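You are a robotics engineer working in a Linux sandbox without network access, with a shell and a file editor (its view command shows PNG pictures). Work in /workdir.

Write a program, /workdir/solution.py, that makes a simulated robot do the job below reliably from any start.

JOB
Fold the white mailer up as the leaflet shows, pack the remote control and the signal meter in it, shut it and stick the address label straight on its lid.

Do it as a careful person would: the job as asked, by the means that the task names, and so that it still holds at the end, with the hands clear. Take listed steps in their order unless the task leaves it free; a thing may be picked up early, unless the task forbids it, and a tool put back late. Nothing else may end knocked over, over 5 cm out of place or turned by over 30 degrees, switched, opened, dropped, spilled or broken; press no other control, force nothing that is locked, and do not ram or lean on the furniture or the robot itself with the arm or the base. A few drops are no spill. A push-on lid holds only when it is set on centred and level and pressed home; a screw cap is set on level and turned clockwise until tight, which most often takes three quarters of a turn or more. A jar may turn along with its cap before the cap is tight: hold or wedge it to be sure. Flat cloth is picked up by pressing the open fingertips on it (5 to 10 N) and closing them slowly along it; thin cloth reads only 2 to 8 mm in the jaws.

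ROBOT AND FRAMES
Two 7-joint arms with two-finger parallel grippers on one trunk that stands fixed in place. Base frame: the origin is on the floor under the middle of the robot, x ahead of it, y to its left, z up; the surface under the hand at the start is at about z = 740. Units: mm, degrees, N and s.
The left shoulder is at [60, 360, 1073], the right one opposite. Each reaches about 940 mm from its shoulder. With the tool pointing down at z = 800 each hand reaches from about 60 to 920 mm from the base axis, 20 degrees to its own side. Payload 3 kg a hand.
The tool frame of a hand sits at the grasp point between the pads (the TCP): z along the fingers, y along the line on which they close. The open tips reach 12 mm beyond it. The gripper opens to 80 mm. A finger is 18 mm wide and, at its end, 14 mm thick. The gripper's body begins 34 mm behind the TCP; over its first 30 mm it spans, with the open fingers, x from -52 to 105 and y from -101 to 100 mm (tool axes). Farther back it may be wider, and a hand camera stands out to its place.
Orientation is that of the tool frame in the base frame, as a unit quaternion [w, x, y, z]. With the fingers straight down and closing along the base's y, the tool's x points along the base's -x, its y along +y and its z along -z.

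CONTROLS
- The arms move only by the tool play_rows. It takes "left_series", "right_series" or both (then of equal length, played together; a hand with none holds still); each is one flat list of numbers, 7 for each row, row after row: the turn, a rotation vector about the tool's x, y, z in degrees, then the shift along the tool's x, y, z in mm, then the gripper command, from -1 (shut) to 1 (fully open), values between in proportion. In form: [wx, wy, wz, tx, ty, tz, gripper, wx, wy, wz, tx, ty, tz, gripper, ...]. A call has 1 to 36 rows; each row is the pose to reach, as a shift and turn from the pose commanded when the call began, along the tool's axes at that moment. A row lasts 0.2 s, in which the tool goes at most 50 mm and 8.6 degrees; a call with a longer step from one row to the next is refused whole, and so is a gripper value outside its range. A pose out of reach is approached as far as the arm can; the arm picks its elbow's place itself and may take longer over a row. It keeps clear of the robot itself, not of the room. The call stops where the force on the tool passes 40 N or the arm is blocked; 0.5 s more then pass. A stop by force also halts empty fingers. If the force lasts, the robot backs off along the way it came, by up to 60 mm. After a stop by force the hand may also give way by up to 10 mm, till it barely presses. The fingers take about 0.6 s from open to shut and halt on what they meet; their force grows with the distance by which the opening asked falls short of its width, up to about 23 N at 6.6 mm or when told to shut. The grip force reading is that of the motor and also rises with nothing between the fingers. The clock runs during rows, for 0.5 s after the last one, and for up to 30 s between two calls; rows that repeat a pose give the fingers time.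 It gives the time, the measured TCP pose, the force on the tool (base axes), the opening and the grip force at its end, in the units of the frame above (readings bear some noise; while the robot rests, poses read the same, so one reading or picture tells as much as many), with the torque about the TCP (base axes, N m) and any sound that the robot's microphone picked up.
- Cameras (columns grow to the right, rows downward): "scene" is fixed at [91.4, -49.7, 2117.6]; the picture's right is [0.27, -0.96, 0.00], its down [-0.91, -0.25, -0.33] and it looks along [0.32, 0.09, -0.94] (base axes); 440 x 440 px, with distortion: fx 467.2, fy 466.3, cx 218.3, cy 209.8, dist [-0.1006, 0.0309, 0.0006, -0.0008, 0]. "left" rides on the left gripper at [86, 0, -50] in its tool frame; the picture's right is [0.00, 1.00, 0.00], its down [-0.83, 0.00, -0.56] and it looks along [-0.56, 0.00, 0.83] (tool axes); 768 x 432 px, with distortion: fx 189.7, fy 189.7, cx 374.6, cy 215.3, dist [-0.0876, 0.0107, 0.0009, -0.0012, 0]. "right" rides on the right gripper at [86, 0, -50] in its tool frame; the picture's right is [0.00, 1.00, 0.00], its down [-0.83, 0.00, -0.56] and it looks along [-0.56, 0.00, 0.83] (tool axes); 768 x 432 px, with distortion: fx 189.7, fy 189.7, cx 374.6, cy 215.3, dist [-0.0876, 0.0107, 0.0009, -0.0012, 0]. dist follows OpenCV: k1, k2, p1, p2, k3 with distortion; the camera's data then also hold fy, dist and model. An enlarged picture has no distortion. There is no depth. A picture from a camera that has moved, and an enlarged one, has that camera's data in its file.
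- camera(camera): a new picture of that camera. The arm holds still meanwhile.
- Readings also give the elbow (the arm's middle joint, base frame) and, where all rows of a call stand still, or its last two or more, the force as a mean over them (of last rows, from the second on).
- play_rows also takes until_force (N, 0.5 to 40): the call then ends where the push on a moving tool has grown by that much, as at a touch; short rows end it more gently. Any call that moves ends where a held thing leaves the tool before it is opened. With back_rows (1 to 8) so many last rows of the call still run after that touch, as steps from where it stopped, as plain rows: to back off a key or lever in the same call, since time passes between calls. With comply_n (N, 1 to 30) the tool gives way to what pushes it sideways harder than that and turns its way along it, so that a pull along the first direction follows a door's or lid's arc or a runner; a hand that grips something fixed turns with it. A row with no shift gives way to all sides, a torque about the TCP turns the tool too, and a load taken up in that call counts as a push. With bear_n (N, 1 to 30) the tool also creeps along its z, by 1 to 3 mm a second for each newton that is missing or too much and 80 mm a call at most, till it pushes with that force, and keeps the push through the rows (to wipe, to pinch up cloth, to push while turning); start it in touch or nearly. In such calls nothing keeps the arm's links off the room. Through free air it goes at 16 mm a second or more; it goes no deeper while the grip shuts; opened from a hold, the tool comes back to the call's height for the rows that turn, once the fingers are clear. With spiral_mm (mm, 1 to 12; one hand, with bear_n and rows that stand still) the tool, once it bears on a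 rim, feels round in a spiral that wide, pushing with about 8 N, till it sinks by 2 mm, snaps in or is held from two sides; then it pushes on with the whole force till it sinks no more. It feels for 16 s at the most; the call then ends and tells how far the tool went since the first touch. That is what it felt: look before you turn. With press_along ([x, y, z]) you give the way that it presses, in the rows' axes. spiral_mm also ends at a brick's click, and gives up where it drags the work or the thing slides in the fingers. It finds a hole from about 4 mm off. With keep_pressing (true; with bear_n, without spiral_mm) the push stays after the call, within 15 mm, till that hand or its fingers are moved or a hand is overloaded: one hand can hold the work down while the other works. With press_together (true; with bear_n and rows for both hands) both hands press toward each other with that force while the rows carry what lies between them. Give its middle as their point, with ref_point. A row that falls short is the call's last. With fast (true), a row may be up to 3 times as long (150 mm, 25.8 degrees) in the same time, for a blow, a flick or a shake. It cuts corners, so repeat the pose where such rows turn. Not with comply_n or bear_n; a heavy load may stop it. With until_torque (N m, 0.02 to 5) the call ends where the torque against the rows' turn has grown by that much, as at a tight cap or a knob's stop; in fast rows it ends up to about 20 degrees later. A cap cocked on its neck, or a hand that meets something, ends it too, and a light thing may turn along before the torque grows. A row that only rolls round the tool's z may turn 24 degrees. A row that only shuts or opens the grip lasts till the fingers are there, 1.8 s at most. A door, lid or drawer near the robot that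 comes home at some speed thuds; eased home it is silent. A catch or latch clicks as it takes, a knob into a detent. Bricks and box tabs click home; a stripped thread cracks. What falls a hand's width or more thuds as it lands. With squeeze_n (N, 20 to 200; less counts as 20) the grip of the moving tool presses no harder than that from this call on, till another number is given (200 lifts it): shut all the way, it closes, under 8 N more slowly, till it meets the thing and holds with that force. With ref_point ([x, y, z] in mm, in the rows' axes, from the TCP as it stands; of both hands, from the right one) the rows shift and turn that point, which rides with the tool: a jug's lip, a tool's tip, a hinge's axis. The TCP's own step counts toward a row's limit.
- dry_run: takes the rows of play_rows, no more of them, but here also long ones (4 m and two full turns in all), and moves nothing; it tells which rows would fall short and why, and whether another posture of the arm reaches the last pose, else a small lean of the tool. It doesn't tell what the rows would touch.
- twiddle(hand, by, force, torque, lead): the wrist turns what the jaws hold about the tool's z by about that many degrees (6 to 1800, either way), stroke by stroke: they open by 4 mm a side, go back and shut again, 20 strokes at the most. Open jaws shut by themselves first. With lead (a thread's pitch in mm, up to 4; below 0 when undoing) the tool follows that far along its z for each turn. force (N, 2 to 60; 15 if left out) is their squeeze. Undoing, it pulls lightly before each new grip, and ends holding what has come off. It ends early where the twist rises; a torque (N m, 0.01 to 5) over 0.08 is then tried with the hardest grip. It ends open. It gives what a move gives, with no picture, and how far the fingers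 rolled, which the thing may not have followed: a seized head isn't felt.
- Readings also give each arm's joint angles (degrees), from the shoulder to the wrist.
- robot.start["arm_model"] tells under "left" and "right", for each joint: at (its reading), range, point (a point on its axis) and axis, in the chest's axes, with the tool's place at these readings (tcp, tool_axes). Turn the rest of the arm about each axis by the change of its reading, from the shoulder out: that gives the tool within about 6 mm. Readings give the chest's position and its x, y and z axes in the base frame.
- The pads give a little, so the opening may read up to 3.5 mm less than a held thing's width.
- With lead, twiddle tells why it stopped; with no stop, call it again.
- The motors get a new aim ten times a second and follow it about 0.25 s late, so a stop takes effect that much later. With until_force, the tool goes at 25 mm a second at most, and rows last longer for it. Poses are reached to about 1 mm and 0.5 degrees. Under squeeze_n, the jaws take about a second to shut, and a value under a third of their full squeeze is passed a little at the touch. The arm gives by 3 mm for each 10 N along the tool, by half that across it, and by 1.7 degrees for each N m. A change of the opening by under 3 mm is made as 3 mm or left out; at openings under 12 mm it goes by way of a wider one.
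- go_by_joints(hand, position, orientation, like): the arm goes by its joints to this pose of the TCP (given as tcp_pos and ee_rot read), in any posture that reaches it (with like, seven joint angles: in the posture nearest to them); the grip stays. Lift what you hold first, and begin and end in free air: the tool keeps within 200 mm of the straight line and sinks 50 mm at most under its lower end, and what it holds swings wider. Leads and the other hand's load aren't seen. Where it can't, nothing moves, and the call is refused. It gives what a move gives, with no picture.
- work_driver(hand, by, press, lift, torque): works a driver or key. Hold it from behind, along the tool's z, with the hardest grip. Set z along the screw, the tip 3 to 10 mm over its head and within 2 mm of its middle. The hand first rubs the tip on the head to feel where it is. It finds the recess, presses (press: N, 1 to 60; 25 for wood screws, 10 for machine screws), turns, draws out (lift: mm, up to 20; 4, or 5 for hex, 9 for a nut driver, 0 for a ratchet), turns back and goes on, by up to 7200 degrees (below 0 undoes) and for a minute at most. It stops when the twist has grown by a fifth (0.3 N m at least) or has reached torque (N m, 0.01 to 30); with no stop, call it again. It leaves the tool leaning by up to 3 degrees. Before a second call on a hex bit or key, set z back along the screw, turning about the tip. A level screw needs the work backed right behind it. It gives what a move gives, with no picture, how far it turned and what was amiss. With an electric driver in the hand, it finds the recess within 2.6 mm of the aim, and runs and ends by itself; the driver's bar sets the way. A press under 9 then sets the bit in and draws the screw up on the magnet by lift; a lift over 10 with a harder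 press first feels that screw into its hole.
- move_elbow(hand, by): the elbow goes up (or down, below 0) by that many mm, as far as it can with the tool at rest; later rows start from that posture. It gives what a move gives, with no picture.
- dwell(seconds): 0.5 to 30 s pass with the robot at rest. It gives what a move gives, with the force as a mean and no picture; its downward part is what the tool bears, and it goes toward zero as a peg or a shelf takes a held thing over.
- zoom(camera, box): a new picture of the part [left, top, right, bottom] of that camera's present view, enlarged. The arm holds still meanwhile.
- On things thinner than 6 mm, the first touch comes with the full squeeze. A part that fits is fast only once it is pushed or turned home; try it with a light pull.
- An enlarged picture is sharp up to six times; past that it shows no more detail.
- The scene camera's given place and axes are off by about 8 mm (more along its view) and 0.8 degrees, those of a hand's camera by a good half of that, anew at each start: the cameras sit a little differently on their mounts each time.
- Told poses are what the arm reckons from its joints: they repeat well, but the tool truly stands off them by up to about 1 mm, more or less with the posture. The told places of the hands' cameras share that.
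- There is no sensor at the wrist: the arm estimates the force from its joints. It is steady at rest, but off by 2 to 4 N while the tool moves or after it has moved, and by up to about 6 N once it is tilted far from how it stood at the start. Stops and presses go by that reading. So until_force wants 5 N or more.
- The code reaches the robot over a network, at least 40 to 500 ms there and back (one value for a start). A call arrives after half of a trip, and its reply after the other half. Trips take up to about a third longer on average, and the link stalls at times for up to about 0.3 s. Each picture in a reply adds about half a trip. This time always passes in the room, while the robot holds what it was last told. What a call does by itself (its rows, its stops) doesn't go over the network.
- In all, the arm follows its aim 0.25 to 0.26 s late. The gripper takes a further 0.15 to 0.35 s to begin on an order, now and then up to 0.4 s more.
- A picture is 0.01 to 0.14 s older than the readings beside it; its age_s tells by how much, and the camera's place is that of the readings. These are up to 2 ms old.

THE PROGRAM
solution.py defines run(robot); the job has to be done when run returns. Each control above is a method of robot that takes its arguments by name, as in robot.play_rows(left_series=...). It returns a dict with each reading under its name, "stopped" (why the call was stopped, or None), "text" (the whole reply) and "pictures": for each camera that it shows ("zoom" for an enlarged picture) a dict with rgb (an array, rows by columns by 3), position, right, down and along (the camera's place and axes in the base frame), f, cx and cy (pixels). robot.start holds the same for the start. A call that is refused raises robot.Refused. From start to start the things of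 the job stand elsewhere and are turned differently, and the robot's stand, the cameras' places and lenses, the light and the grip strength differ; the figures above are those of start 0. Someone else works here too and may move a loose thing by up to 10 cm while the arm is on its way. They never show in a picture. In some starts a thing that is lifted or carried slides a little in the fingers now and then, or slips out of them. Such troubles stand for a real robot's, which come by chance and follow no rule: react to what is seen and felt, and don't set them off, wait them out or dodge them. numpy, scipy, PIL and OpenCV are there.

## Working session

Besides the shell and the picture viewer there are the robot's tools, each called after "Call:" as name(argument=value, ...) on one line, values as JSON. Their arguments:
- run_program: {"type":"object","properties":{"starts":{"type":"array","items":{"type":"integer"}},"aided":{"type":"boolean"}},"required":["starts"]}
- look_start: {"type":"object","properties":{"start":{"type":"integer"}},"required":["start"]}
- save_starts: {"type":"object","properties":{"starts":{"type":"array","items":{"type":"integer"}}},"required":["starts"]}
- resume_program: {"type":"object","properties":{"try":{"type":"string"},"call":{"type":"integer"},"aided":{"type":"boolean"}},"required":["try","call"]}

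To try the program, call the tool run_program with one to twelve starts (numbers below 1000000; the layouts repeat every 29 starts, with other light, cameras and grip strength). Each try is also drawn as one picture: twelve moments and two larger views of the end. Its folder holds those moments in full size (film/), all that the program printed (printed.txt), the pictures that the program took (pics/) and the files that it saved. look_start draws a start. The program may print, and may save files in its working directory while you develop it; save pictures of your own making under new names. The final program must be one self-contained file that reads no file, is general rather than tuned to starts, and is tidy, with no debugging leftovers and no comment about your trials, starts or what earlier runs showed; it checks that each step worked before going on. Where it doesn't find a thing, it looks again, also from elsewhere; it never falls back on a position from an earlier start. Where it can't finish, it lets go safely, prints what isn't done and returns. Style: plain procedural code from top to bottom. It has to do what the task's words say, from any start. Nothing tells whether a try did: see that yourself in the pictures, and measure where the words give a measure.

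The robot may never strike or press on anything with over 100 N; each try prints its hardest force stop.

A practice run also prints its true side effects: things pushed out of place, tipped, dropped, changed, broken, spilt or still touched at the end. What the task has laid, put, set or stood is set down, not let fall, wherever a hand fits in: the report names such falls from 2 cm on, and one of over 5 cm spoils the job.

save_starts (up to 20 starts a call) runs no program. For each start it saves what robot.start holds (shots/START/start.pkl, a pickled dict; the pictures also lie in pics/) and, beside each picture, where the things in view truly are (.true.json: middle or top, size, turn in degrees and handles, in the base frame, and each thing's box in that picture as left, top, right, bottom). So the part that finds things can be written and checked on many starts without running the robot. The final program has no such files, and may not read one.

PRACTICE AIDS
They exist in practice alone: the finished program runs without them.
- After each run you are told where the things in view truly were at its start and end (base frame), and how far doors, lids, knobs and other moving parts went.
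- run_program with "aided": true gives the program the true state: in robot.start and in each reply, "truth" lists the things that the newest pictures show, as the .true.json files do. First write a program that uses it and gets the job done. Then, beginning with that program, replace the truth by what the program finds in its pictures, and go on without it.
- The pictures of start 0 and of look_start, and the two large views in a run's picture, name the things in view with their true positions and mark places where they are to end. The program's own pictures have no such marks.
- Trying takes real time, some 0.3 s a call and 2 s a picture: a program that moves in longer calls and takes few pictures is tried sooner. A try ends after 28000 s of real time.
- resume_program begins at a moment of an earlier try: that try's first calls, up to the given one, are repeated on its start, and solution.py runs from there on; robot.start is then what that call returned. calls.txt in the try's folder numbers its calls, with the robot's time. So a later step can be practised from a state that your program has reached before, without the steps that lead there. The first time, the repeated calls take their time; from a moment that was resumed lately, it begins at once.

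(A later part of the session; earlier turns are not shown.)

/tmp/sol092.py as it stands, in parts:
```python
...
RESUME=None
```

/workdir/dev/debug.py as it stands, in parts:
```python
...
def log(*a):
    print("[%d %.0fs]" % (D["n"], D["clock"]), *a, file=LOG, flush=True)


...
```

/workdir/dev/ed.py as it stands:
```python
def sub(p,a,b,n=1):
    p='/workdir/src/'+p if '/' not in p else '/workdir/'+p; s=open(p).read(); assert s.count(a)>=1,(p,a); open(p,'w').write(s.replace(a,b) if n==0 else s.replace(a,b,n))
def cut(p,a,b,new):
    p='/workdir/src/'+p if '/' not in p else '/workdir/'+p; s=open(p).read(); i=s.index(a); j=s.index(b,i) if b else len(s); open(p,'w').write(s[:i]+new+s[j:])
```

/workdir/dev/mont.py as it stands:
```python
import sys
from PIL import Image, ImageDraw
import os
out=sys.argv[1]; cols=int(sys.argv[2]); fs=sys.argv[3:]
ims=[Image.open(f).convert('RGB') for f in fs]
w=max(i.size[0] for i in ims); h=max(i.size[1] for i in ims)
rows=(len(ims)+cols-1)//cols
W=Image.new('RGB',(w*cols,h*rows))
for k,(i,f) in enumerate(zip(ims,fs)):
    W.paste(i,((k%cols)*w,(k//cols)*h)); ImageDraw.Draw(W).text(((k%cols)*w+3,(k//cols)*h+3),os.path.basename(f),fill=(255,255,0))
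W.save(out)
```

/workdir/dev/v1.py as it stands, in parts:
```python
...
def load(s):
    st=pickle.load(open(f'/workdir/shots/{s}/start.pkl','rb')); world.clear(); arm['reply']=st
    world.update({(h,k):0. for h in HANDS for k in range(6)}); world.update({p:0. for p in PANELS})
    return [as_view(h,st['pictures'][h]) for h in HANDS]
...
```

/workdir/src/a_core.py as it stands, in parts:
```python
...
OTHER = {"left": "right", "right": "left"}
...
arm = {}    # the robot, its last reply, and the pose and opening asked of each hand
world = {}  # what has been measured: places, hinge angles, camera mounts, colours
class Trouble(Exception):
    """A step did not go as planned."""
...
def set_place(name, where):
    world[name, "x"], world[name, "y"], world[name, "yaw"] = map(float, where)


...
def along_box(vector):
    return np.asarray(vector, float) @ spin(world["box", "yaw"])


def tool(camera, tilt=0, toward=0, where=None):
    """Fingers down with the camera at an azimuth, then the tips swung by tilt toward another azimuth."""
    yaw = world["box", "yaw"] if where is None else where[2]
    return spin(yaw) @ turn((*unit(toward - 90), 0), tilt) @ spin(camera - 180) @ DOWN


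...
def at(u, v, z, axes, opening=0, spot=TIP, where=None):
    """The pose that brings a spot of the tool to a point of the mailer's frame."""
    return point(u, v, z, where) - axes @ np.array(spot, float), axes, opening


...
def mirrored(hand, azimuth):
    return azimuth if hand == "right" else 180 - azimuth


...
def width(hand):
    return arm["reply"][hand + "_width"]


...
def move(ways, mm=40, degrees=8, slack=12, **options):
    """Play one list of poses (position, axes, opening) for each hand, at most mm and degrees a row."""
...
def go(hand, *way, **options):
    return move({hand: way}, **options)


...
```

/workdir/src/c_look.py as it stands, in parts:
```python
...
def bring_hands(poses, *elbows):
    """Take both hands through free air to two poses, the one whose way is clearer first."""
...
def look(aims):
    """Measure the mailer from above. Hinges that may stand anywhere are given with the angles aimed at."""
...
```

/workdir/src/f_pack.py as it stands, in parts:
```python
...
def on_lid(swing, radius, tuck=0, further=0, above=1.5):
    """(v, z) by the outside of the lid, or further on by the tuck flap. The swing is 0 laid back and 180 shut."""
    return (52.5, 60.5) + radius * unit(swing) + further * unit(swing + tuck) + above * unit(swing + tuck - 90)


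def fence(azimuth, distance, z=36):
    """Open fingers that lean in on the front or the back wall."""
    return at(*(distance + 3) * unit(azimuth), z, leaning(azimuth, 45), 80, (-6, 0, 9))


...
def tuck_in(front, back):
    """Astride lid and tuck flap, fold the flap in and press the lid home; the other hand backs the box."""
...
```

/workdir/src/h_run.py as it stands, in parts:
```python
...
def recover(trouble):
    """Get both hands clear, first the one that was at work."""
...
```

View /workdir/runs/128_start177/film.png

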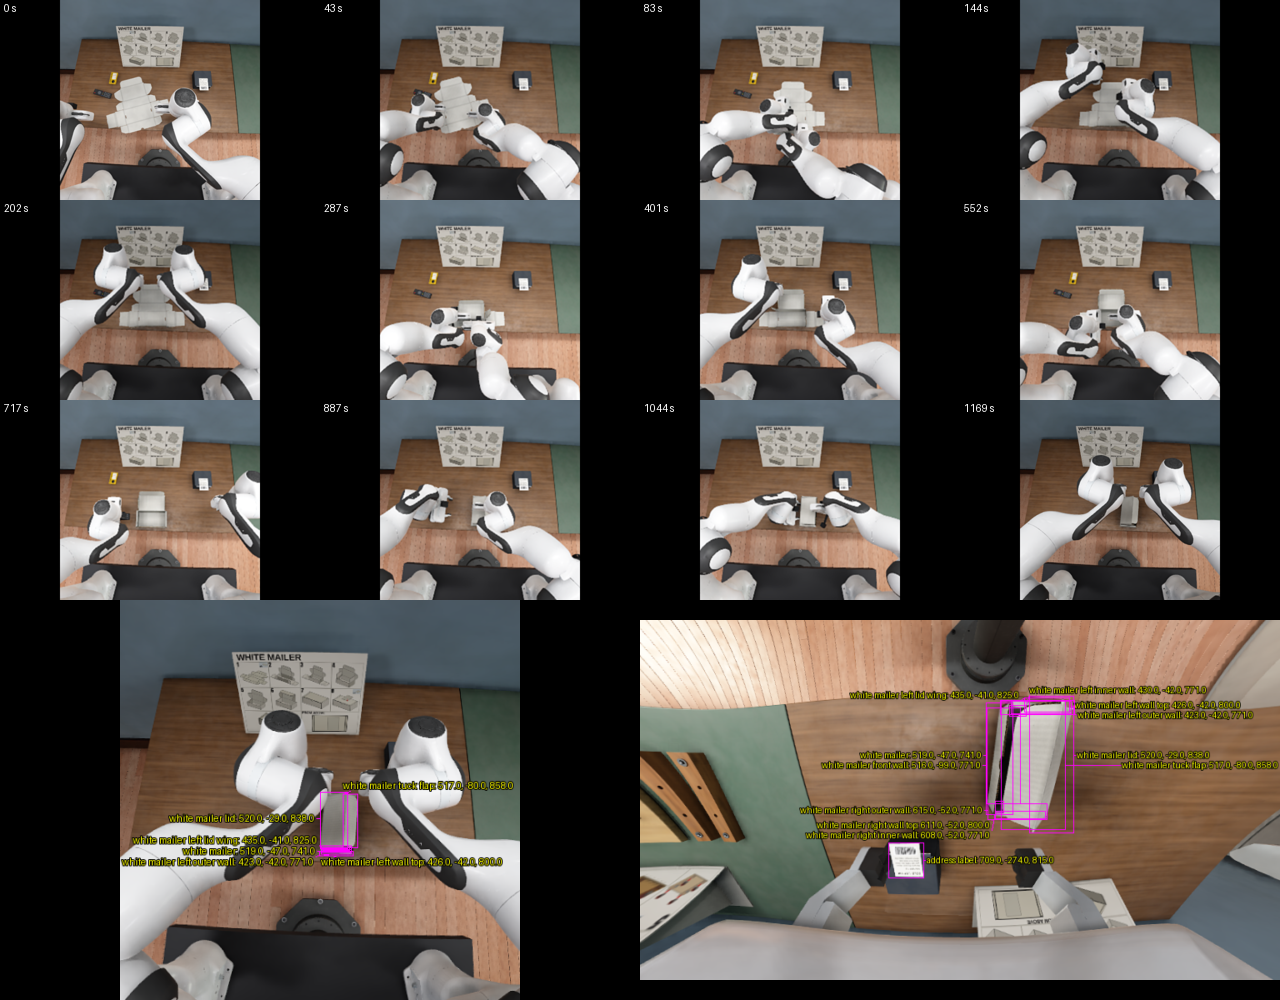

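```bash
cd /workdir && sed -n 1,200p dev/debug.py | cut -c1-190
```

```text
# ================================================================ development layer
import pickle, sys, time, traceback, base64, zlib
np.set_printoptions(precision=1, suppress=True, linewidth=220)
D = dict(n=0, k=0, truth={}, clock=0, views=[], cpu=0)
LOG = open("log.txt", "w")


def log(*a):
    print("[%d %.0fs]" % (D["n"], D["clock"]), *a, file=LOG, flush=True)


def where_am_i():
    names = [f.name + ":" + str(f.lineno) for f in traceback.extract_stack() if f.name not in (
        "go", "move", "<lambda>", "achieve", "fold_box", "run", "fill_box", "shut_box", "label_box", "jaws", "travel", "by_joints", "call",
        "where_am_i", "_achieve", "<module>", "_run", "wait", "wrapped") and "solution" in f.filename]
    return names[-1] if names else ""


class Proxy:
    def __init__(s, r, start):
        s._r, s.start, s.Refused = r, start, r.Refused

    def __getattr__(s, name):
        f = getattr(s._r, name)

        def call(**kw):
            SNAP[D["n"]] = pickle.dumps(dict(world={k: v for k, v in world.items() if k[-1] != "lens"},
                                             arm={k: v for k, v in arm.items() if k not in ("robot", "reply")}))
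            D["n"] += 1
            try:
                r = f(**kw)
            except s.Refused as e:
                log("REFUSED", name, where_am_i(), e)
                raise
            D["clock"] = r.get("clock", D["clock"])
            for t in r.get("truth", []):
                D["truth"][t["name"].replace("white mailer ", "")] = dict(t, n=D["n"])
            if name in ("camera", "zoom"):
                log(name, where_am_i(), kw)
            else:
                old, arm["reply"] = arm["reply"], r
                hands = [h for h in HANDS if h + "_series" in kw or kw.get("hand") == h] or HANDS
                log(name[:4], where_am_i(), *[f"| {h[0]} {tip(h)} F{force(h)} w{width(h):.1f}" + (
                    " q%s" % np.round(r[h + "_joint angles"]).astype(int) if JOINTS or name == "go_by_joints" else "") for h in hands],
                    r.get("heard") or "", *[f"SHORT {k[0]} {v}"[:130] for k, v in r.items() if "out of reach" in k], ("STOP " + r["stopped"].split("(the r")[0].replace("the force on the tool
                arm["reply"] = old
            return r
        return call


TN = {"front": "front wall", "back": "back wall", "lid": "lid", "tuck": "tuck flap"}
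for _s in HANDS:
    TN.update({_s + " wing": _s + " lid wing", _s + " front ear": _s + " front ear", _s + " back ear": _s + " back ear",
               _s + " outer": _s + " outer wall", _s + " top": _s + " wall top", _s + " inner": _s + " inner wall"})
THING = {"box": "white mailer", "remote": "remote control", "meter": "signal meter", "label": "address label"}


def against_truth(name):
    t = D["truth"].get(THING[name])
    if not t or ("box", "x") not in world or (name, "x") not in world:
        return ""
    d = place(name)[:2] - t["centre"][:2]
    d = d @ spin(t["yaw"])[:2, :2]
    return f"{name} err uv{d} yaw {wrap(world[name, 'yaw'] - t['yaw'], 360 if name in ('box', 'label') else 180):.1f} (age {D['n'] - t['n']})"


def short(name):
    return "".join(w[0] for w in name.split()) if " " in name else name


def hinge_report():
    out = []
    for name, true in TN.items():
        t = D["truth"].get(true)
        now = t["now"] if t and D["n"] - t["n"] < 4 else None
        if abs(world[name]) > 4 or (now and abs(now) > 4):
            out.append(f"{short(name)}={world[name]:.0f}" + ("" if now is None else f"/{now:.0f}"))
    return " ".join(out)


SNAP, SHOWN, FINE = {}, {}, 1.5


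def changes():
    out = []
    for name, true in TN.items():
        t = D["truth"].get(true)
        if t and t["n"] == D["n"] and abs(t["now"] - SHOWN.get(name, 0)) > FINE:
            SHOWN[name] = t["now"]
            out.append(f"{short(name)}={t["now"]:.{int(FINE<1)}f}")
    for name, true in THING.items():
        t = D["truth"].get(true)
        if t and t["n"] == D["n"]:
            now = np.array([*t["centre"], t["yaw"]], float)
            if abs(now - SHOWN.get(name, now + 9)).max() > 1.2:
                SHOWN[name] = now
                out.append(f"{name}@{along_box(now[:3] - point(0, 0, 0))}{wrap(now[3] - world['box', 'yaw']):.0f}" + (f"t{t['tilt']}" if t.get("tilt") else ""))
    return " ".join(out)


def slim():
    w = dict(world)
    for h in HANDS:
        if (h, "lens") in w:
            w[h, "lens"] = {k: (np.zeros(v.shape, np.uint8) if k == "rgb" else v) for k, v in w[h, "lens"].items() if k != "tones"}
    return w


def traced(name, after):
    plain = globals()[name]

    def wrapped(*a, **kw):
        t = time.process_time()
        r = plain(*a, **kw)
        log("==", name, "cpu %.1f" % (time.process_time() - t), after(r, *a))
        return r
    globals()[name] = wrapped


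_as_view = as_view


def as_view(hand, picture):
    view = _as_view(hand, picture)
    if KEEP:
        pickle.dump(dict(view={k: v for k, v in view.items() if k != "tones"}, world=slim() | {(h, "lens"): None for h in HANDS},
                         truth=D["truth"], reply={k: v for k, v in arm["reply"].items() if k.startswith(("left_", "right_"))}),
                    open("v%03d.pkl" % D["n"], "wb"))
    return view


traced("fit_box", lambda r, *a: f"{place('box')} share {r:.2f} {against_truth('box')} {hinge_report()}")
traced("calibrate", lambda r: f"{place('box')} {against_truth('box')} mounts {np.array([[world[h, k] for k in range(6)] for h in HANDS]).ravel()}")
traced("survey", lambda r: f"edge {world['edge']} ends {world['ends']} leaflet {place('leaflet')} " + "; ".join(
    f"{n} {place(n)} {against_truth(n)}" for n in THING))
traced("find", lambda r, v, n, *a: f"{n} {r} {world.get((n, 'score'), 0):.2f} " + (str(place(n)) if r else ""))
traced("relocate", lambda r, h, n: f"{n} moved {r:.1f} {place(n)} {against_truth(n)}")
traced("work_place", lambda r, s, start, f, sh: f"{s} {start} -> {r}")
traced("choose_label_grip", lambda r, *a: f"{r[:2]}")
traced("label_in_hand", lambda r, *a: f"{r}")
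traced("lies_inside", lambda r, *a: f"{r}")
_achieve, _run, _recover = achieve, run, recover


def recover(trouble):
    log("TROUBLE", trouble, "".join(f" {f.name}:{f.lineno}" for f in traceback.extract_tb(trouble.__traceback__)))
    _recover(trouble)


def achieve(what, *a, **kw):
    D["k"] += 1
    if RESUME and D["k"] < RESUME["k"]:
        return
    if RESUME and D["k"] == RESUME["k"]:
        world.update(RESUME["world"])
        arm.update(RESUME["arm"])
    log("#### step", D["k"], what)
    pickle.dump(dict(k=D["k"], n=D["n"], world=slim(), arm={k: v for k, v in arm.items() if k != "robot"} | dict(
        reply={k: v for k, v in arm["reply"].items() if k.startswith(("left_", "right_"))}),
        start={k: v for k, v in arm["robot"].start.items() if k not in ("pictures", "truth", "text")}), open("state%02d.pkl" % D["k"], "wb"))
    if D["k"] > STOP:
        raise SystemExit
    _achieve(what, *a, **kw)


def run(robot):
    if RESUME:
        D["n"] = RESUME["n"]
        globals()["survey"] = lambda: world.update(RESUME["world"], packed=[])
    try:
        if "experiment" in globals():
            world.update(RESUME["world"])
            arm.update(RESUME["arm"], robot=Proxy(robot, dict(RESUME["start"])), reply=robot.start)
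            if not RESUME.get("exact"):
                arm.update({h: (*measured(h), width(h) if width(h) > 10 else 0) for h in HANDS})
            experiment()
            raise SystemExit
        _run(Proxy(robot, dict(RESUME["start"], **{k: v for k, v in robot.start.items() if k != "pictures"}) if RESUME else robot.start))
    except SystemExit:
        pass
    except Exception:
        log(traceback.format_exc())
        print(traceback.format_exc()[-700:])
    pickle.dump(SNAP, open("snap.pkl", "wb"))
    log("END cpu", time.process_time())
    print("step", D["k"], "calls", D["n"], "t", D["clock"])
```

```bash
cd /workdir && python mk.py joints=1 stop=0; python dev/mont.py /tmp/m.png 4 runs/128_start177/pics/{476,477,494,495,504,505,523,524,542,543,599,600}_zoom.png; python -c "
import cv2; im=cv2.imread('/tmp/m.png'); print(im.shape); cv2.imwrite('/tmp/m.png',cv2.resize(im,None,fx=1400/im.shape[1],fy=1400/im.shape[1],interpolation=cv2.INTER_AREA))"
```

```text
(1305, 3072, 3)
```

View /tmp/m.png

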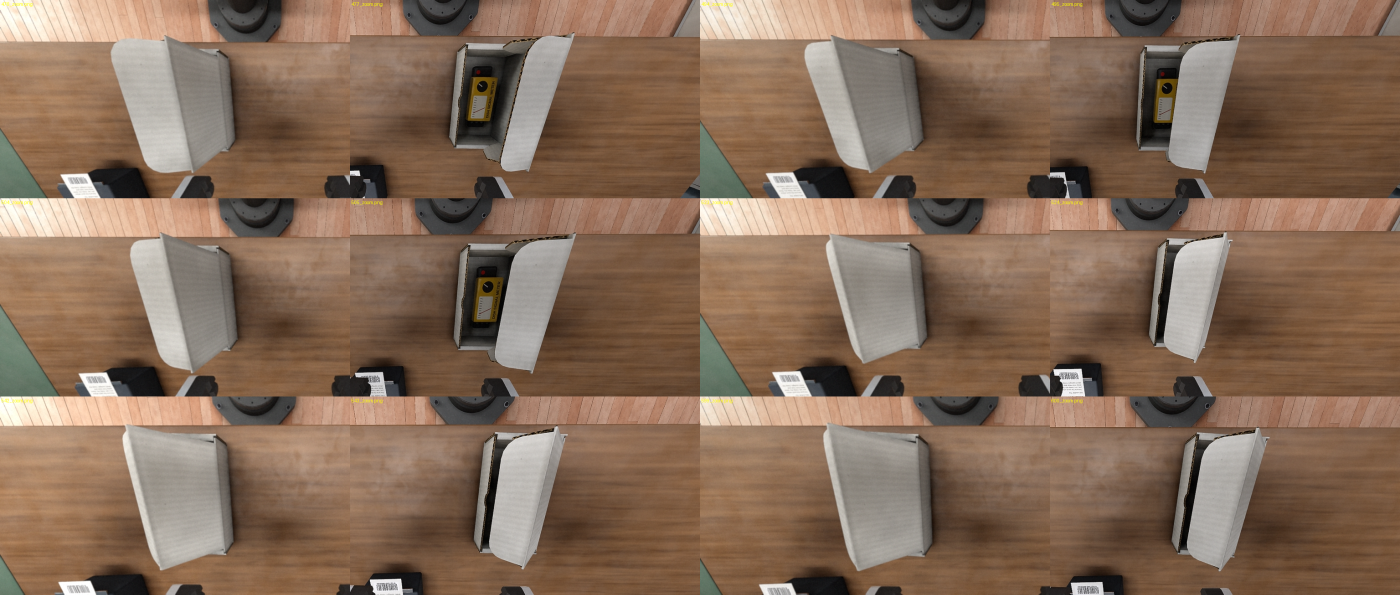

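Call:
run_program(starts=[177], aided=true)

```text
start 177: the program ran to its end; ended at 23 s after 18 calls; force stops 0; side effects: none; picture: runs/129_start177/film.png
truly, at the start (base frame, mm): white mailer middle [506.0, 157.0, 741.0], turned -72.0 degrees; remote control middle [634.0, 424.0, 748.0], turned 76.0 degrees; white mailer inside top [510.0, 158.0, 743.0], turned -72.0 degrees; signal meter middle [753.0, 358.0, 748.0], turned 175.0 degrees; address label middle [709.0, -274.0, 815.0], turned -88.0 degrees; white mailer right front ear middle [465.0, 23.0, 741.0], turned to -0.0 degrees (shut 90.0, open 0.0); white mailer right inner wall middle [564.0, -24.0, 741.0], turned to -0.0 degrees (shut 90.0, open 0.0); white mailer right wall top middle [555.0, 7.0, 741.0], turned to -0.0 degrees (shut 90.0, open 0.0); white mailer right outer wall middle [544.0, 38.0, 741.0], turned to -0.0 degrees (shut 90.0, open 0.0); white mailer left inner wall middle [447.0, 338.0, 741.0], turned to -0.0 degrees (shut 90.0, open 0.0); white mailer left wall top middle [457.0, 308.0, 741.0], turned to -0.0 degrees (shut 90.0, open 0.0); white mailer right back ear middle [617.0, 72.0, 741.0], turned to 0.0 degrees (shut 90.0, open 0.0); white mailer front wall middle [429.0, 132.0, 741.0], turned to 0.0 degrees (shut 90.0, open 0.0); white mailer left outer wall middle [467.0, 277.0, 741.0], turned to -0.0 degrees (shut 90.0, open 0.0); white mailer left back ear middle [546.0, 291.0, 741.0], turned to 0.0 degrees (shut 90.0, open 0.0); white mailer left front ear middle [395.0, 242.0, 741.0], turned to -0.0 degrees (shut 90.0, open 0.0)
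truly, at the end (base frame, mm): white mailer middle [506.0, 157.0, 741.0], turned -72.0 degrees; remote control middle [634.0, 424.0, 748.0], turned 76.0 degrees; white mailer inside top [510.0, 158.0, 743.0], turned -72.0 degrees; signal meter middle [753.0, 358.0, 748.0], turned 175.0 degrees; address label middle [709.0, -274.0, 815.0], turned -88.0 degrees; white mailer left lid wing middle [626.0, 308.0, 741.0], turned to 0.0 degrees (shut 90.0, open 0.0); white mailer right wall top middle [555.0, 7.0, 741.0], turned to -0.0 degrees (shut 90.0, open 0.0); white mailer right back ear middle [617.0, 72.0, 741.0], turned to 0.0 degrees (shut 90.0, open 0.0); white mailer left back ear middle [546.0, 291.0, 741.0], turned to 0.0 degrees (shut 90.0, open 0.0); white mailer right inner wall middle [564.0, -24.0, 741.0], turned to -0.0 degrees (shut 90.0, open 0.0); white mailer right outer wall middle [544.0, 38.0, 741.0], turned to -0.0 degrees (shut 90.0, open 0.0); white mailer lid middle [658.0, 207.0, 741.0], turned to -0.0 degrees (shut 90.0, open 0.0); white mailer back wall middle [583.0, 182.0, 741.0], turned to -0.0 degrees (shut 90.0, open 0.0); white mailer right lid wing middle [691.0, 106.0, 741.0], turned to 0.0 degrees (shut 90.0, open 0.0); white mailer left outer wall middle [467.0, 277.0, 741.0], turned to -0.0 degrees (shut 90.0, open 0.0); white mailer right front ear middle [465.0, 23.0, 741.0], turned to -0.0 degrees (shut 90.0, open 0.0)
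truly, parts that move: white mailer right front ear turns from 90 (shut) to 0 (open) degrees: -0 at the start, -0 to -0 on the way, -0 at the end; white mailer right inner wall turns from 90 (shut) to 0 (open) degrees: -0 at the start, -0 to -0 on the way, -0 at the end; white mailer right wall top turns from 90 (shut) to 0 (open) degrees: -0 at the start, -0 to -0 on the way, -0 at the end; white mailer right outer wall turns from 90 (shut) to 0 (open) degrees: -0 at the start, -0 to -0 on the way, -0 at the end; white mailer left inner wall turns from 90 (shut) to 0 (open) degrees: -0 at the start, -0 to -0 on the way, -0 at the end; white mailer left wall top turns from 90 (shut) to 0 (open) degrees: -0 at the start, -0 to -0 on the way, -0 at the end; white mailer right back ear turns from 90 (shut) to 0 (open) degrees: 0 at the start, 0 to 0 on the way, 0 at the end; white mailer front wall turns from 90 (shut) to 0 (open) degrees: 0 at the start, 0 to 0 on the way, 0 at the end
step 1 calls 18 t 22.1
```

```bash
cd /workdir && cat > dev/merge.py <<'EOF'
"""merge.py TARGET SURVEYRUN DONOR K CALL: a state file for an unaided try"""
import sys,pickle
t,s,d,k,n=sys.argv[1:]
a=pickle.load(open(f'runs/{s}/state01.pkl','rb')); b=pickle.load(open(f'runs/{d}/state{int(k):02d}.pkl','rb'))
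for key,v in a['world'].items():
    if key in('edge','ends') or (isinstance(key,tuple) and key[0] in('left','right','leaflet','label')): b['world'][key]=v
b['start']=a['start']; b['n']=int(n)
pickle.dump(b,open(f'runs/{t}/state{int(k):02d}.pkl','wb'))
print({k:v for k,v in b['world'].items() if isinstance(k,str)})
EOF
python dev/merge.py 128_start177 129_start177 107_start90 12 425 | cut -c1-900
cat > /tmp/x.py <<'EOF'

def box_from_truth():
    T = {t["name"]: t for t in arm["reply"]["truth"]}
    t = T["white mailer"]
    set_place("box", (*t["centre"][:2], t["yaw"]))

def experiment():
    global FINE
    FINE = 0.7
    box_from_truth()
    look({"lid": 10})
    for k in range(3):
        log("#### try", k)
        try:
            tuck_in("right", "left")
        except Trouble as trouble:
            recover(trouble)
        look(dict(lid=90, tuck=90))
        if world["lid"] > 84:
            break
EOF
python mk.py resume=128_start177:12 exp=/tmp/x.py keep=0
```

```text
{'floor': 0.0, 'front': np.float64(93.77574568490147), 'back': 90.0, 'lid': np.float64(12.21153592305755), 'tuck': np.float64(65.63488317517971), 'left wing': np.float64(93.24187752417511), 'left front ear': 90.0, 'left back ear': 90.0, 'left outer': 90.0, 'left top': 90.0, 'left inner': 90.0, 'right wing': np.float64(91.97251440455719), 'right front ear': 90.0, 'right back ear': 90.0, 'right outer': 90.0, 'right top': 90.0, 'right inner': 90.0, 'packed': ['remote', 'meter'], 'fast': ('floor', 'back', 'right front ear', 'right back ear', 'right outer', 'right top', 'right inner', 'back', 'left front ear', 'left back ear', 'left outer', 'left top', 'left inner'), 'ends': (np.float64(-532.0), np.float64(676.0)), 'edge': np.float64(394.0), 'front hand': 'right'}
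128_start177 call 425
```

Call:
resume_program(try="128_start177", call=425, aided=true)

```text
start 177: the program ran to its end; ended at 1016 s after 58 calls; force stops 1, the hardest at 43 N; side effects: none; picture: runs/130_start177/film.png
truly, at the start (base frame, mm): white mailer middle [506.0, 157.0, 741.0], turned -72.0 degrees; remote control middle [634.0, 424.0, 748.0], turned 76.0 degrees; white mailer inside top [510.0, 158.0, 743.0], turned -72.0 degrees; signal meter middle [753.0, 358.0, 748.0], turned 175.0 degrees; address label middle [709.0, -274.0, 815.0], turned -88.0 degrees; white mailer right front ear middle [465.0, 23.0, 741.0], turned to -0.0 degrees (shut 90.0, open 0.0); white mailer right inner wall middle [564.0, -24.0, 741.0], turned to -0.0 degrees (shut 90.0, open 0.0); white mailer right wall top middle [555.0, 7.0, 741.0], turned to -0.0 degrees (shut 90.0, open 0.0); white mailer right outer wall middle [544.0, 38.0, 741.0], turned to -0.0 degrees (shut 90.0, open 0.0); white mailer left inner wall middle [447.0, 338.0, 741.0], turned to -0.0 degrees (shut 90.0, open 0.0); white mailer left wall top middle [457.0, 308.0, 741.0], turned to -0.0 degrees (shut 90.0, open 0.0); white mailer right back ear middle [617.0, 72.0, 741.0], turned to 0.0 degrees (shut 90.0, open 0.0); white mailer front wall middle [429.0, 132.0, 741.0], turned to 0.0 degrees (shut 90.0, open 0.0); white mailer left outer wall middle [467.0, 277.0, 741.0], turned to -0.0 degrees (shut 90.0, open 0.0); white mailer left back ear middle [546.0, 291.0, 741.0], turned to 0.0 degrees (shut 90.0, open 0.0); white mailer left front ear middle [395.0, 242.0, 741.0], turned to -0.0 degrees (shut 90.0, open 0.0)
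truly, at the end (base frame, mm): white mailer middle [522.0, -35.0, 741.0], turned -2.0 degrees; remote control middle [518.0, -33.0, 751.0], turned 179.0 degrees; white mailer inside top [522.0, -31.0, 743.0], turned -2.0 degrees; signal meter middle [518.0, -32.0, 767.0], turned 178.0 degrees; address label middle [709.0, -274.0, 815.0], turned -88.0 degrees; white mailer tuck flap middle [521.0, -67.0, 859.0], turned to 94.0 degrees (shut 90.0, open 0.0); white mailer lid middle [522.0, -17.0, 839.0], turned to 38.9 degrees (shut 90.0, open 0.0); white mailer right lid wing middle [606.0, -36.0, 825.0], turned to 90.0 degrees (shut 90.0, open 0.0); white mailer right wall top middle [614.0, -38.0, 800.0], turned to 93.4 degrees (shut 90.0, open 0.0); white mailer front wall middle [520.0, -87.0, 771.0], turned to 89.3 degrees (shut 90.0, open 0.0); white mailer back wall middle [524.0, 16.0, 771.0], turned to 91.1 degrees (shut 90.0, open 0.0); white mailer left lid wing middle [437.0, -30.0, 825.0], turned to 90.0 degrees (shut 90.0, open 0.0); white mailer right front ear middle [613.0, -68.0, 770.0], turned to 89.4 degrees (shut 90.0, open 0.0); white mailer right back ear middle [615.0, -10.0, 769.0], turned to 89.5 degrees (shut 90.0, open 0.0); white mailer right inner wall middle [611.0, -38.0, 771.0], turned to 85.9 degrees (shut 90.0, open 0.0); white mailer right outer wall middle [618.0, -38.0, 771.0], turned to 89.5 degrees (shut 90.0, open 0.0)
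truly, parts that move: white mailer right front ear turns from 90 (shut) to 0 (open) degrees: -0 at the start, -33.2 to 143.4 on the way, 89.4 at the end; white mailer right inner wall turns from 90 (shut) to 0 (open) degrees: -0 at the start, -0 to 110.8 on the way, 85.9 at the end; white mailer right wall top turns from 90 (shut) to 0 (open) degrees: -0 at the start, -0.4 to 93.7 on the way, 93.4 at the end; white mailer right outer wall turns from 90 (shut) to 0 (open) degrees: -0 at the start, -0.8 to 90.5 on the way, 89.5 at the end; white mailer left inner wall turns from 90 (shut) to 0 (open) degrees: -0 at the start, -0 to 109.5 on the way, 85.4 at the end; white mailer left wall top turns from 90 (shut) to 0 (open) degrees: -0 at the start, -0.4 to 98.2 on the way, 93.8 at the end; white mailer right back ear turns from 90 (shut) to 0 (open) degrees: 0 at the start, -47.4 to 147.5 on the way, 89.5 at the end; white mailer front wall turns from 90 (shut) to 0 (open) degrees: 0 at the start, 0 to 149.9 on the way, 89.3 at the end
Trouble: a move was stopped: stopped in row 24 (right hand): the force on the tool passed its limit at 43 N (the readings are from after the stop); the commanded pose is now the measured one
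step 0 calls 483 t 1015.0
```

```bash
cd /workdir && dev/L 130_start177 "try 0" "END" 190 | grep -v "lift_off\|dwel" | sed -E 's/ (remote|meter)@\[[^]]*\][-0-9t]*//g'
```

```text
[430] #### try 0
[434] tuck_in:1646 | l [0.2 174.8 123.2] F[3.9 2.9 0.2] w80.0 | r [-0.4 8.4 220.9] F[2.2 -2.3 -0.6] w80.0 lbe=89.5
[435] tuck_in:1647 | r [0 -51.7 105.9] F[2 0.2 1.9] w80.0 lid=50.8 lfe=89.4 box@[0.7 -3 1]0
[436] tuck_in:1649 | l [0.4 75.7 29.8] F[4.2 2.6 1.2] w80.0 
[437] tuck_in:1650 | l [0.4 58.1 30.2] F[3.2 5 0.4] w80.0 
[438] tuck_in:1651 | r [0.6 -30.9 86.1] F[-5.3 -0.5 12.7] w30.4 back=89.7 lid=53.3 tuck=147.7 box@[1.6 -39 6]0t5
[439] tuck_in:1654 | r [3.9 -36.8 89.5] F[1.5 -3 10.9] w35.5 STOP row 24 (right hand): passed its limit at 43 N lid=56.6 tuck=153.6 box@[5.4 -31.9 3]0t1 meter@[2.
[439] TROUBLE a move was stopped: stopped in row 24 (right hand): the force on the tool passed its limit at 43 N (the readings are from after the stop); the commanded pose is now the measure
[447] == fit_box cpu 0.9 [522.3 -26.1 -1.4] share 0.80 box err uv[-0.7 0.8] yaw -0.4 (age 0) front=94/90 back=90/91 lid=12/11 tuck=87/94 lw=96/90 lfe=90 lbe=90 lo=90 lt=90/94 li=90 rw=90/90 
[447] #### try 1
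[451] tuck_in:1646 | l [-0.5 175 123.9] F[3.9 2.5 2] w80.0 | r [-0.1 8.5 221.6] F[0.7 -1.3 -1.2] w80.0 
[452] tuck_in:1647 | r [-0.1 -51.2 105.4] F[-0 1.6 3.2] w80.0 lid=51.8
[453] tuck_in:1649 | l [0.1 74.7 29.2] F[3.4 3.3 1] w80.0 
[454] tuck_in:1650 | l [-0.6 58.5 29.3] F[4.9 3.6 0.7] w80.0
[455] tuck_in:1651 | r [-0 -30.3 83.6] F[-2.4 2 6.9] w28.9 back=91.3 lid=63.4 tuck=123.7 box@[0.8 -3.8 1]0
[456] tuck_in:1654 | r [0.6 -43.5 59.8] F[-4.2 -5.1 15] w33.9 front=89.3 lid=91.5 tuck=93.4 box@[0.8 -5.8 1]-1
[458] tuck_in:1657 | r [-0.3 -39.6 200.2] F[0.1 0.2 0.2] w34.7 lid=36.7
[459] tuck_in:1658 | l [-0.8 175 123.9] F[3.1 1.3 0.2] w80.0 
[465] == fit_box cpu 0.9 [522.1 -33 -2.1] share 0.79 box err uv[0.1 -1] yaw -0.1 (age 0) front=94/89 back=90/91 lid=38/37 tuck=94/94 lw=98/90 lfe=90 lbe=90 lo=90 lt=90 li=90 rw=87/90 rfe=90/
[465] #### try 2
[469] tuck_in:1646 | l [-0.3 174.8 124] F[3.6 3.2 1.8] w80.0 | r [-0.2 -28.4 210.7] F[1.1 -0.6 1] w79.6 
[470] tuck_in:1647 | r [0.1 -51.2 104.9] F[1.8 1 1.9] w80.0 lid=52.7
[471] tuck_in:1649 | l [-0.2 75.3 29] F[3.7 3.3 2] w80.0 
[472] tuck_in:1650 | l [0.2 58.6 29.6] F[4 4.2 0.5] w80.0 lid=52.0 box@[-0 -1 1]0
[473] tuck_in:1651 | r [0.7 -30.4 82.9] F[-1.5 1.4 5.2] w28.5 lid=65.6 tuck=118.3
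[474] tuck_in:1654 | r [0.3 -43.9 59.6] F[-4.6 -5.5 18.2] w33.9 lid=91.5 tuck=93.4
[476] tuck_in:1657 | r [0.2 -40 200.2] F[1.1 0.7 0.6] w34.7 lid=38.9
[477] tuck_in:1658 | l [-0.7 175.3 122.9] F[4 1.9 0.6] w80.0 
[483] == fit_box cpu 0.9 [521.3 -35.7 -2.6] share 0.80 box err uv[-0.7 -0.7] yaw -0.6 (age 0) front=94/89 back=90/91 lid=40/39 tuck=95/94 lw=98/90 lfe=90 lbe=90 lo=90 lt=90 li=90 rw=86/90 rf
[483] END cpu 4.774891363
```

```bash
cd /workdir && cat > /tmp/base.py <<'EOF'

def box_from_truth():
    T = {t["name"]: t for t in arm["reply"]["truth"]}
    t = T["white mailer"]
    set_place("box", (*t["centre"][:2], t["yaw"]))

front, back = "right", "left"
def pushing(swing, roll, opening, radius=80, up=0):
    axes = tool(mirrored(front, 180), roll, 90)
    return at(0, *(on_lid(swing, radius) + (0, up)), axes, opening,
              (0, np.sign(along_box(axes[:, 1])[1]) * opening / 2, 12))

def squeezing(swing, tuck):
    lid, flap = on_lid(swing, 80), on_lid(swing, 99.6, tuck, 27)
    roll = np.degrees(np.arctan2(*(lid - flap)[::-1]))
    return at(0, *(lid + flap) / 2, tool(mirrored(front, 180), roll, 90), np.linalg.norm(lid - flap))

def begin():
    global FINE
    FINE = 0.7
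    box_from_truth()
    look({"lid": 10})
    camera = mirrored(front, 180)
    start = min(world["back"] + world["lid"] - 8, 136)
    bring_hands({back: fence(90, 170, 230), front: at(0, 0, 240, tool(camera), 80)})
    move({front: [pushing(start, -8, 80, 85, 70)], back: [fence(90, 170, 130)]})
    log("#### go")
    go(front, *[pushing(swing, np.interp(swing, (90, 144), (-8, 5)), 80, np.interp(swing, (90, 144), (85, 80)))
                for swing in np.linspace(start, 144, 16)], mm=9, degrees=5)
    go(back, fence(90, 110, 45), fence(90, 70))
    go(back, fence(90, 53.3), mm=6)
EOF
cat /tmp/base.py > /tmp/x.py; cat >> /tmp/x.py <<'EOF'

def experiment():
    begin()
    P = [squeezing(144, tuck) for tuck in np.linspace(min(72, world["tuck"]), 114, 11)]
    for a, b in ((0, 1), (1, 3), (3, 5), (5, 7), (7, 9), (9, 11)):
        go(front, *P[a:b], mm=6, degrees=5)
    P = [squeezing(swing, 114) for swing in np.linspace(144, 157, 8)]
    for a, b in ((0, 3), (3, 6), (6, 8)):
        go(front, *P[a:b], mm=6, degrees=5)
EOF
python mk.py resume=128_start177:12 exp=/tmp/x.py keep=0 joints=1
```

```text
128_start177 call 425
```

Call:
resume_program(try="128_start177", call=425, aided=true)

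```text
start 177: the program ran to its end; ended at 895 s after 13 calls; force stops 0; side effects: mailer lid is still touched; mailer flap is still touched; picture: runs/131_start177/film.png
truly, at the start (base frame, mm): white mailer middle [506.0, 157.0, 741.0], turned -72.0 degrees; remote control middle [634.0, 424.0, 748.0], turned 76.0 degrees; white mailer inside top [510.0, 158.0, 743.0], turned -72.0 degrees; signal meter middle [753.0, 358.0, 748.0], turned 175.0 degrees; address label middle [709.0, -274.0, 815.0], turned -88.0 degrees; white mailer right front ear middle [465.0, 23.0, 741.0], turned to -0.0 degrees (shut 90.0, open 0.0); white mailer right inner wall middle [564.0, -24.0, 741.0], turned to -0.0 degrees (shut 90.0, open 0.0); white mailer right wall top middle [555.0, 7.0, 741.0], turned to -0.0 degrees (shut 90.0, open 0.0); white mailer right outer wall middle [544.0, 38.0, 741.0], turned to -0.0 degrees (shut 90.0, open 0.0); white mailer left inner wall middle [447.0, 338.0, 741.0], turned to -0.0 degrees (shut 90.0, open 0.0); white mailer left wall top middle [457.0, 308.0, 741.0], turned to -0.0 degrees (shut 90.0, open 0.0); white mailer right back ear middle [617.0, 72.0, 741.0], turned to 0.0 degrees (shut 90.0, open 0.0); white mailer front wall middle [429.0, 132.0, 741.0], turned to 0.0 degrees (shut 90.0, open 0.0); white mailer left outer wall middle [467.0, 277.0, 741.0], turned to -0.0 degrees (shut 90.0, open 0.0); white mailer left back ear middle [546.0, 291.0, 741.0], turned to 0.0 degrees (shut 90.0, open 0.0); white mailer left front ear middle [395.0, 242.0, 741.0], turned to -0.0 degrees (shut 90.0, open 0.0)
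truly, at the end (base frame, mm): white mailer middle [524.0, -3.0, 741.0], turned -1.0 degrees; remote control middle [521.0, 2.0, 751.0], turned -179.0 degrees; white mailer inside top [524.0, 1.0, 743.0], turned -1.0 degrees; signal meter middle [522.0, 1.0, 767.0], turned 180.0 degrees; address label middle [709.0, -274.0, 815.0], turned -88.0 degrees; white mailer tuck flap middle [523.0, -19.0, 876.0], turned to 95.1 degrees (shut 90.0, open 0.0); white mailer back wall middle [524.0, 48.0, 771.0], turned to 91.3 degrees (shut 90.0, open 0.0); white mailer lid middle [524.0, 25.0, 845.0], turned to 25.4 degrees (shut 90.0, open 0.0); white mailer left lid wing middle [439.0, 7.0, 836.0], turned to 90.0 degrees (shut 90.0, open 0.0); white mailer right lid wing middle [608.0, 5.0, 836.0], turned to 90.1 degrees (shut 90.0, open 0.0); white mailer front wall middle [523.0, -54.0, 771.0], turned to 90.1 degrees (shut 90.0, open 0.0); white mailer left wall top middle [431.0, -1.0, 800.0], turned to 93.9 degrees (shut 90.0, open 0.0); white mailer right wall top middle [616.0, -4.0, 800.0], turned to 93.5 degrees (shut 90.0, open 0.0); white mailer left inner wall middle [435.0, -1.0, 771.0], turned to 85.4 degrees (shut 90.0, open 0.0); white mailer left outer wall middle [428.0, -1.0, 771.0], turned to 89.6 degrees (shut 90.0, open 0.0); white mailer right inner wall middle [613.0, -4.0, 771.0], turned to 85.8 degrees (shut 90.0, open 0.0)
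truly, parts that move: white mailer right front ear turns from 90 (shut) to 0 (open) degrees: -0 at the start, -0 to -0 on the way, -0 at the end; white mailer right inner wall turns from 90 (shut) to 0 (open) degrees: -0 at the start, -0 to 85.8 on the way, 85.8 at the end; white mailer right wall top turns from 90 (shut) to 0 (open) degrees: -0 at the start, -0 to 93.5 on the way, 93.5 at the end; white mailer right outer wall turns from 90 (shut) to 0 (open) degrees: -0 at the start, -0 to 89.6 on the way, 89.6 at the end; white mailer left inner wall turns from 90 (shut) to 0 (open) degrees: -0 at the start, -0 to 85.4 on the way, 85.4 at the end; white mailer left wall top turns from 90 (shut) to 0 (open) degrees: -0 at the start, -0 to 93.9 on the way, 93.9 at the end; white mailer right back ear turns from 90 (shut) to 0 (open) degrees: 0 at the start, 0 to 0 on the way, 0 at the end; white mailer front wall turns from 90 (shut) to 0 (open) degrees: 0 at the start, 0 to 90.1 on the way, 90.1 at the end
Traceback (most recent call last):
  File "solution.py", line 2134, in run
    experiment()
    ~~~~~~~~~~^^
  File "solution.py", line 2187, in experiment
    go(front, *P[a:b], mm=6, degrees=5)
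    ~~^^^^^^^^^^^^^^^^^^^^^^^^^^^^^^^^^
  File "solution.py", line 170, in go
    return move({hand: way}, **options)
  File "solution.py", line 165, in move
    raise Trouble(f"the {hand} hand fell short of its aim")
<run_path>.Trouble: the right hand fell short of its aim

step 0 calls 438 t 894.8
```

```bash
cd /workdir && grep -A12 "#### go" runs/131_start177/log.txt | cut -c1-330 | grep -v "File\|\^\|Trace\|experi"; grep "go_b\|begin" runs/131_start177/log.txt | tail -7 | head -4 | cut -c1-250; python - <<'EOF'
import pickle
s=pickle.load(open('/workdir/runs/129_start177/state01.pkl','rb'))['start']['arm_model']['right']
print(s['range'])
EOF
for d in runs/12[16]_start* runs/109_start*; do dev/L ${d#runs/} "step 12" "step 13" 300 2>/dev/null | grep tuck_in | sed -n '2p;5p;6p' | grep -o "q\[[^]]*\]" | tr '\n' ' '; echo ${d#runs/}; done | grep q
```

```text
[434 885s] #### go
[435 890s] play begin:2178 | r [  0.5 -51.5 105.7] F[2.6 0.6 1.1] w80.0 q[ 34  20   1 127   8  30  29]   lid=50.9 lo=89.6 box@[ 0.7 -2.2  1. ]0 remote@[-1.3 -0.3 11. ]-178 meter@[-1.3 -1.3 27. ]-180
[436 892s] play begin:2180 | l [ 0.  75.3 29.4] F[3.6 3.5 1.7] w80.0 q[   9   31   13  128   83   36 -148]   lid=50.1 box@[ 0.8 -4.2  1. ]0
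[437 893s] play begin:2181 | l [-0.3 58.6 30.1] F[ 4.3  4.1 -0.3] w80.0 q[  10   32   14  127   84   35 -147]   
    go(front, *P[a:b], mm=6, degrees=5)
[427 874s] go_b bring_hands:774 | l [ 29.7 135.3 247.9] F[ 0.4  2.3 -1.4] w80.0 q[ 18  11   4 113   5  70  19]   
[431 881s] go_b bring_hands:770 | l [ -0.1 174.5 224. ] F[4.6 1.7 1.6] w80.0 q[   3    0    4  138   60   55 -126]   
[432 883s] go_b bring_hands:774 | r [ -0.3  -0.3 239.8] F[-0.3 -3.2  0.3] w80.0 q[ 42  12  -4 114   1  53  40]   
[434 885s] play begin:2176 | l [  0.6 175.2 123.7] F[3.4 2.9 1.2] w80.0 q[   3   14    6  137   68   48 -139] | r [ -0.3   8.2 221. ] F[ 2.4 -2.  -0.7] w80.0 q[ 45  18  -4 109  -5  59  45]   
[[-164.0, 164.0], [-99.0, 99.0], [-164.0, 164.0], [6.0, 174.0], [-164.0, 164.0], [-33.0, 179.0], [-209.0, 119.0]]
q[33 16 5 135 6 26 31] q[-10 29 45 134 85 20 -54] q[48 24 -8 130 4 28 37] 121_start162
q[37 13 3 139 7 24 33] q[2 23 34 137 95 26 -59] q[53 22 -11 134 5 26 38] 121_start163
q[38 14 2 139 8 25 33] q[1 23 36 136 96 25 -59] q[53 22 -11 134 6 26 38] 121_start164
q[43 19 5 131 4 27 44] q[-21 58 69 136 46 -14 -26] q[58 27 -8 125 4 30 46] 121_start165
q[39 14 1 139 9 25 32] q[0 23 35 136 95 26 -58] q[52 22 -11 134 6 26 38] 121_start167
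q[46 24 -1 122 8 31 37] q[-9 45 57 124 70 4 -42] q[56 32 -10 116 6 34 41] 121_start168
q[44 22 0 125 7 30 38] q[-14 47 60 126 71 1 -44] q[55 30 -10 119 6 33 42] 121_start169
q[29 8 4 148 10 22 24] q[4 16 22 144 92 36 -61] q[46 17 -11 143 4 22 32] 126_start160
q[32 15 6 136 6 26 31] q[-11 28 44 134 86 23 -56] q[43 19 -4 134 9 25 30] 126_start161
q[43 19 5 131 4 27 43] q[-21 57 69 136 48 -13 -28] q[58 27 -9 125 5 30 45] 126_start165
q[32 16 5 135 6 26 33] q[-12 30 47 134 87 19 -56] q[48 24 -8 130 4 27 38] 126_start166
q[33 16 5 135 6 26 32] q[-11 29 46 134 86 20 -55] q[48 24 -8 130 3 27 38] 109_start116
q[44 13 -5 140 12 25 29] q[12 20 23 138 96 30 -58] q[56 22 -14 135 9 26 34] 109_start120
q[47 33 -2 106 8 38 39] q[-1 49 50 114 53 5 -23] q[54 41 -9 99 6 42 43] 109_start127
q[31 15 6 136 5 26 32] q[-10 28 44 134 86 22 -55] q[47 23 -8 131 3 27 37] 109_start133
q[38 13 2 139 8 24 32] q[1 23 35 137 95 26 -59] q[53 22 -11 134 6 26 37] 109_start135
q[33 16 5 135 6 26 33] q[-13 30 48 134 87 18 -56] q[48 24 -9 130 3 28 38] 109_start137
q[36 13 3 139 7 25 32] q[0 23 35 137 94 26 -58] q[53 22 -11 134 5 26 38] 109_start138
q[46 24 0 122 7 31 39] q[-12 49 60 125 66 0 -39] q[56 32 -10 116 6 34 42] 109_start139
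q[33 16 5 135 6 26 32] q[-11 30 46 133 85 20 -54] q[48 24 -8 130 4 27 37] 109_start7
q[10 1 -2 157 13 22 -4] q[-1 12 -3 148 69 52 -64] q[28 11 -16 155 3 15 9] 109_start71
```

```bash
cd /workdir && grep "^\[438" runs/131_start177/log.txt | head -1| cut -c1-400; grep "fit_box" runs/131_start177/log.txt runs/130_start177/log.txt | head -2| cut -c1-300; for d in runs/12[16]_start* runs/109_start*; do grep -B1 "step 12" $d/log.txt | grep -o "lid=[^ ]* tuck=[^ ]*" | tr '\n' ' ';  echo ${d#runs/}; done | grep lid; ls runs/131_start177/film | tail -3
```

```text
[438 895s] play experiment:2187 | r [  2.2 -26.2 119. ] F[-1.2  4.3 17.4] w59.7 q[ 36  21   1 124   7  31  31]   lid=25.5 tuck=95.0 box@[  4.1 -17.1   1. ]0 remote@[  1.  -12.2  11. ]-178 meter@[  2.  -13.2  27. ]-179
runs/131_start177/log.txt:[430 876s] == fit_box cpu 0.8 [520.3  14.2  -1.3] share 0.89 box err uv[-0.7  0.2] yaw -0.3 (age 0) front=94/90 back=90/91 lid=12/10 tuck=66/66 lw=94/90 lfe=90 lbe=90 lo=90 lt=90/94 li=90/85 rw=90/90 rfe=90 rbe=90 ro=90/90 rt=90/94 ri=90/86
runs/130_start177/log.txt:[430 876s] == fit_box cpu 0.8 [520.3  14.   -1.4] share 0.88 box err uv[-0.7 -0. ] yaw -0.4 (age 0) front=94/90 back=90/91 lid=12/10 tuck=66/66 lw=94/90 lfe=90 lbe=90 lo=90 lt=90 li=90 rw=90/90 rfe=90/89 rbe=90/90 ro=90/90 rt=90/94 ri=90/86
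lid=12/10 tuck=66/66 121_start162
lid=12/10 tuck=65/65 121_start163
lid=12/10 tuck=66/66 121_start164
lid=12/10 tuck=65/65 121_start165
lid=12/10 tuck=66/66 121_start167
lid=12/10 tuck=63/64 121_start168
lid=12/10 tuck=65/66 121_start169
lid=12/10 tuck=67/68 126_start160
lid=12/10 tuck=66/65 126_start161
lid=12/10 tuck=66/66 126_start165
lid=12/10 tuck=65/66 126_start166
lid=12/10 tuck=66/66 109_start116
lid=12/10 tuck=67/66 109_start120
lid=12/10 tuck=65/66 109_start127
lid=12/10 tuck=65/66 109_start133
lid=13/10 tuck=65/65 109_start135
lid=12/10 tuck=66/67 109_start137
lid=12/10 tuck=66/66 109_start138
lid=12/10 tuck=65/65 109_start139
lid=12/10 tuck=66/66 109_start7
lid=12/10 tuck=64/65 109_start71
09_895s.png
10_895s.png
11_895s.png
```

```bash
cd /workdir && cat > /tmp/e.py <<'EOF'
exec(open('dev/ed.py').read())
sub('f_pack.py','''    go(back, fence(90, 110, 45), fence(90, 70))
    go(back, fence(90, 53.3), mm=6)
''','''    # The fingers close slowly, so that the one on the lid stays in its place although they follow the arm late.
    move({front: [pushing(144, 5, opening) for opening in np.linspace(76.5, 44, 11)],
          back: [fence(90, 110, 45), *[fence(90, distance) for distance in (70, 64, 58, 53.3)]]}, mm=25)
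    if width(front) > 52:
        raise Trouble("the mailer slid away under the fingers")
''')
EOF
python /tmp/e.py; cat > /tmp/x.py <<'EOF'

def box_from_truth():
    T = {t["name"]: t for t in arm["reply"]["truth"]}
    t = T["white mailer"]
    set_place("box", (*t["centre"][:2], t["yaw"]))

def experiment():
    global FINE
    FINE = 0.7
    if not RESUME.get("exact"):
        box_from_truth()
        look({"lid": 10})
    for k in range(3):
        log("#### try", k)
        try:
            tuck_in(world["front hand"], OTHER[world["front hand"]])
        except Trouble as trouble:
            recover(trouble)
        look(dict(lid=90, tuck=90))
        if world["lid"] > 84:
            break
EOF
python mk.py resume=128_start177:12 exp=/tmp/x.py keep=0
```

```text
128_start177 call 425
```

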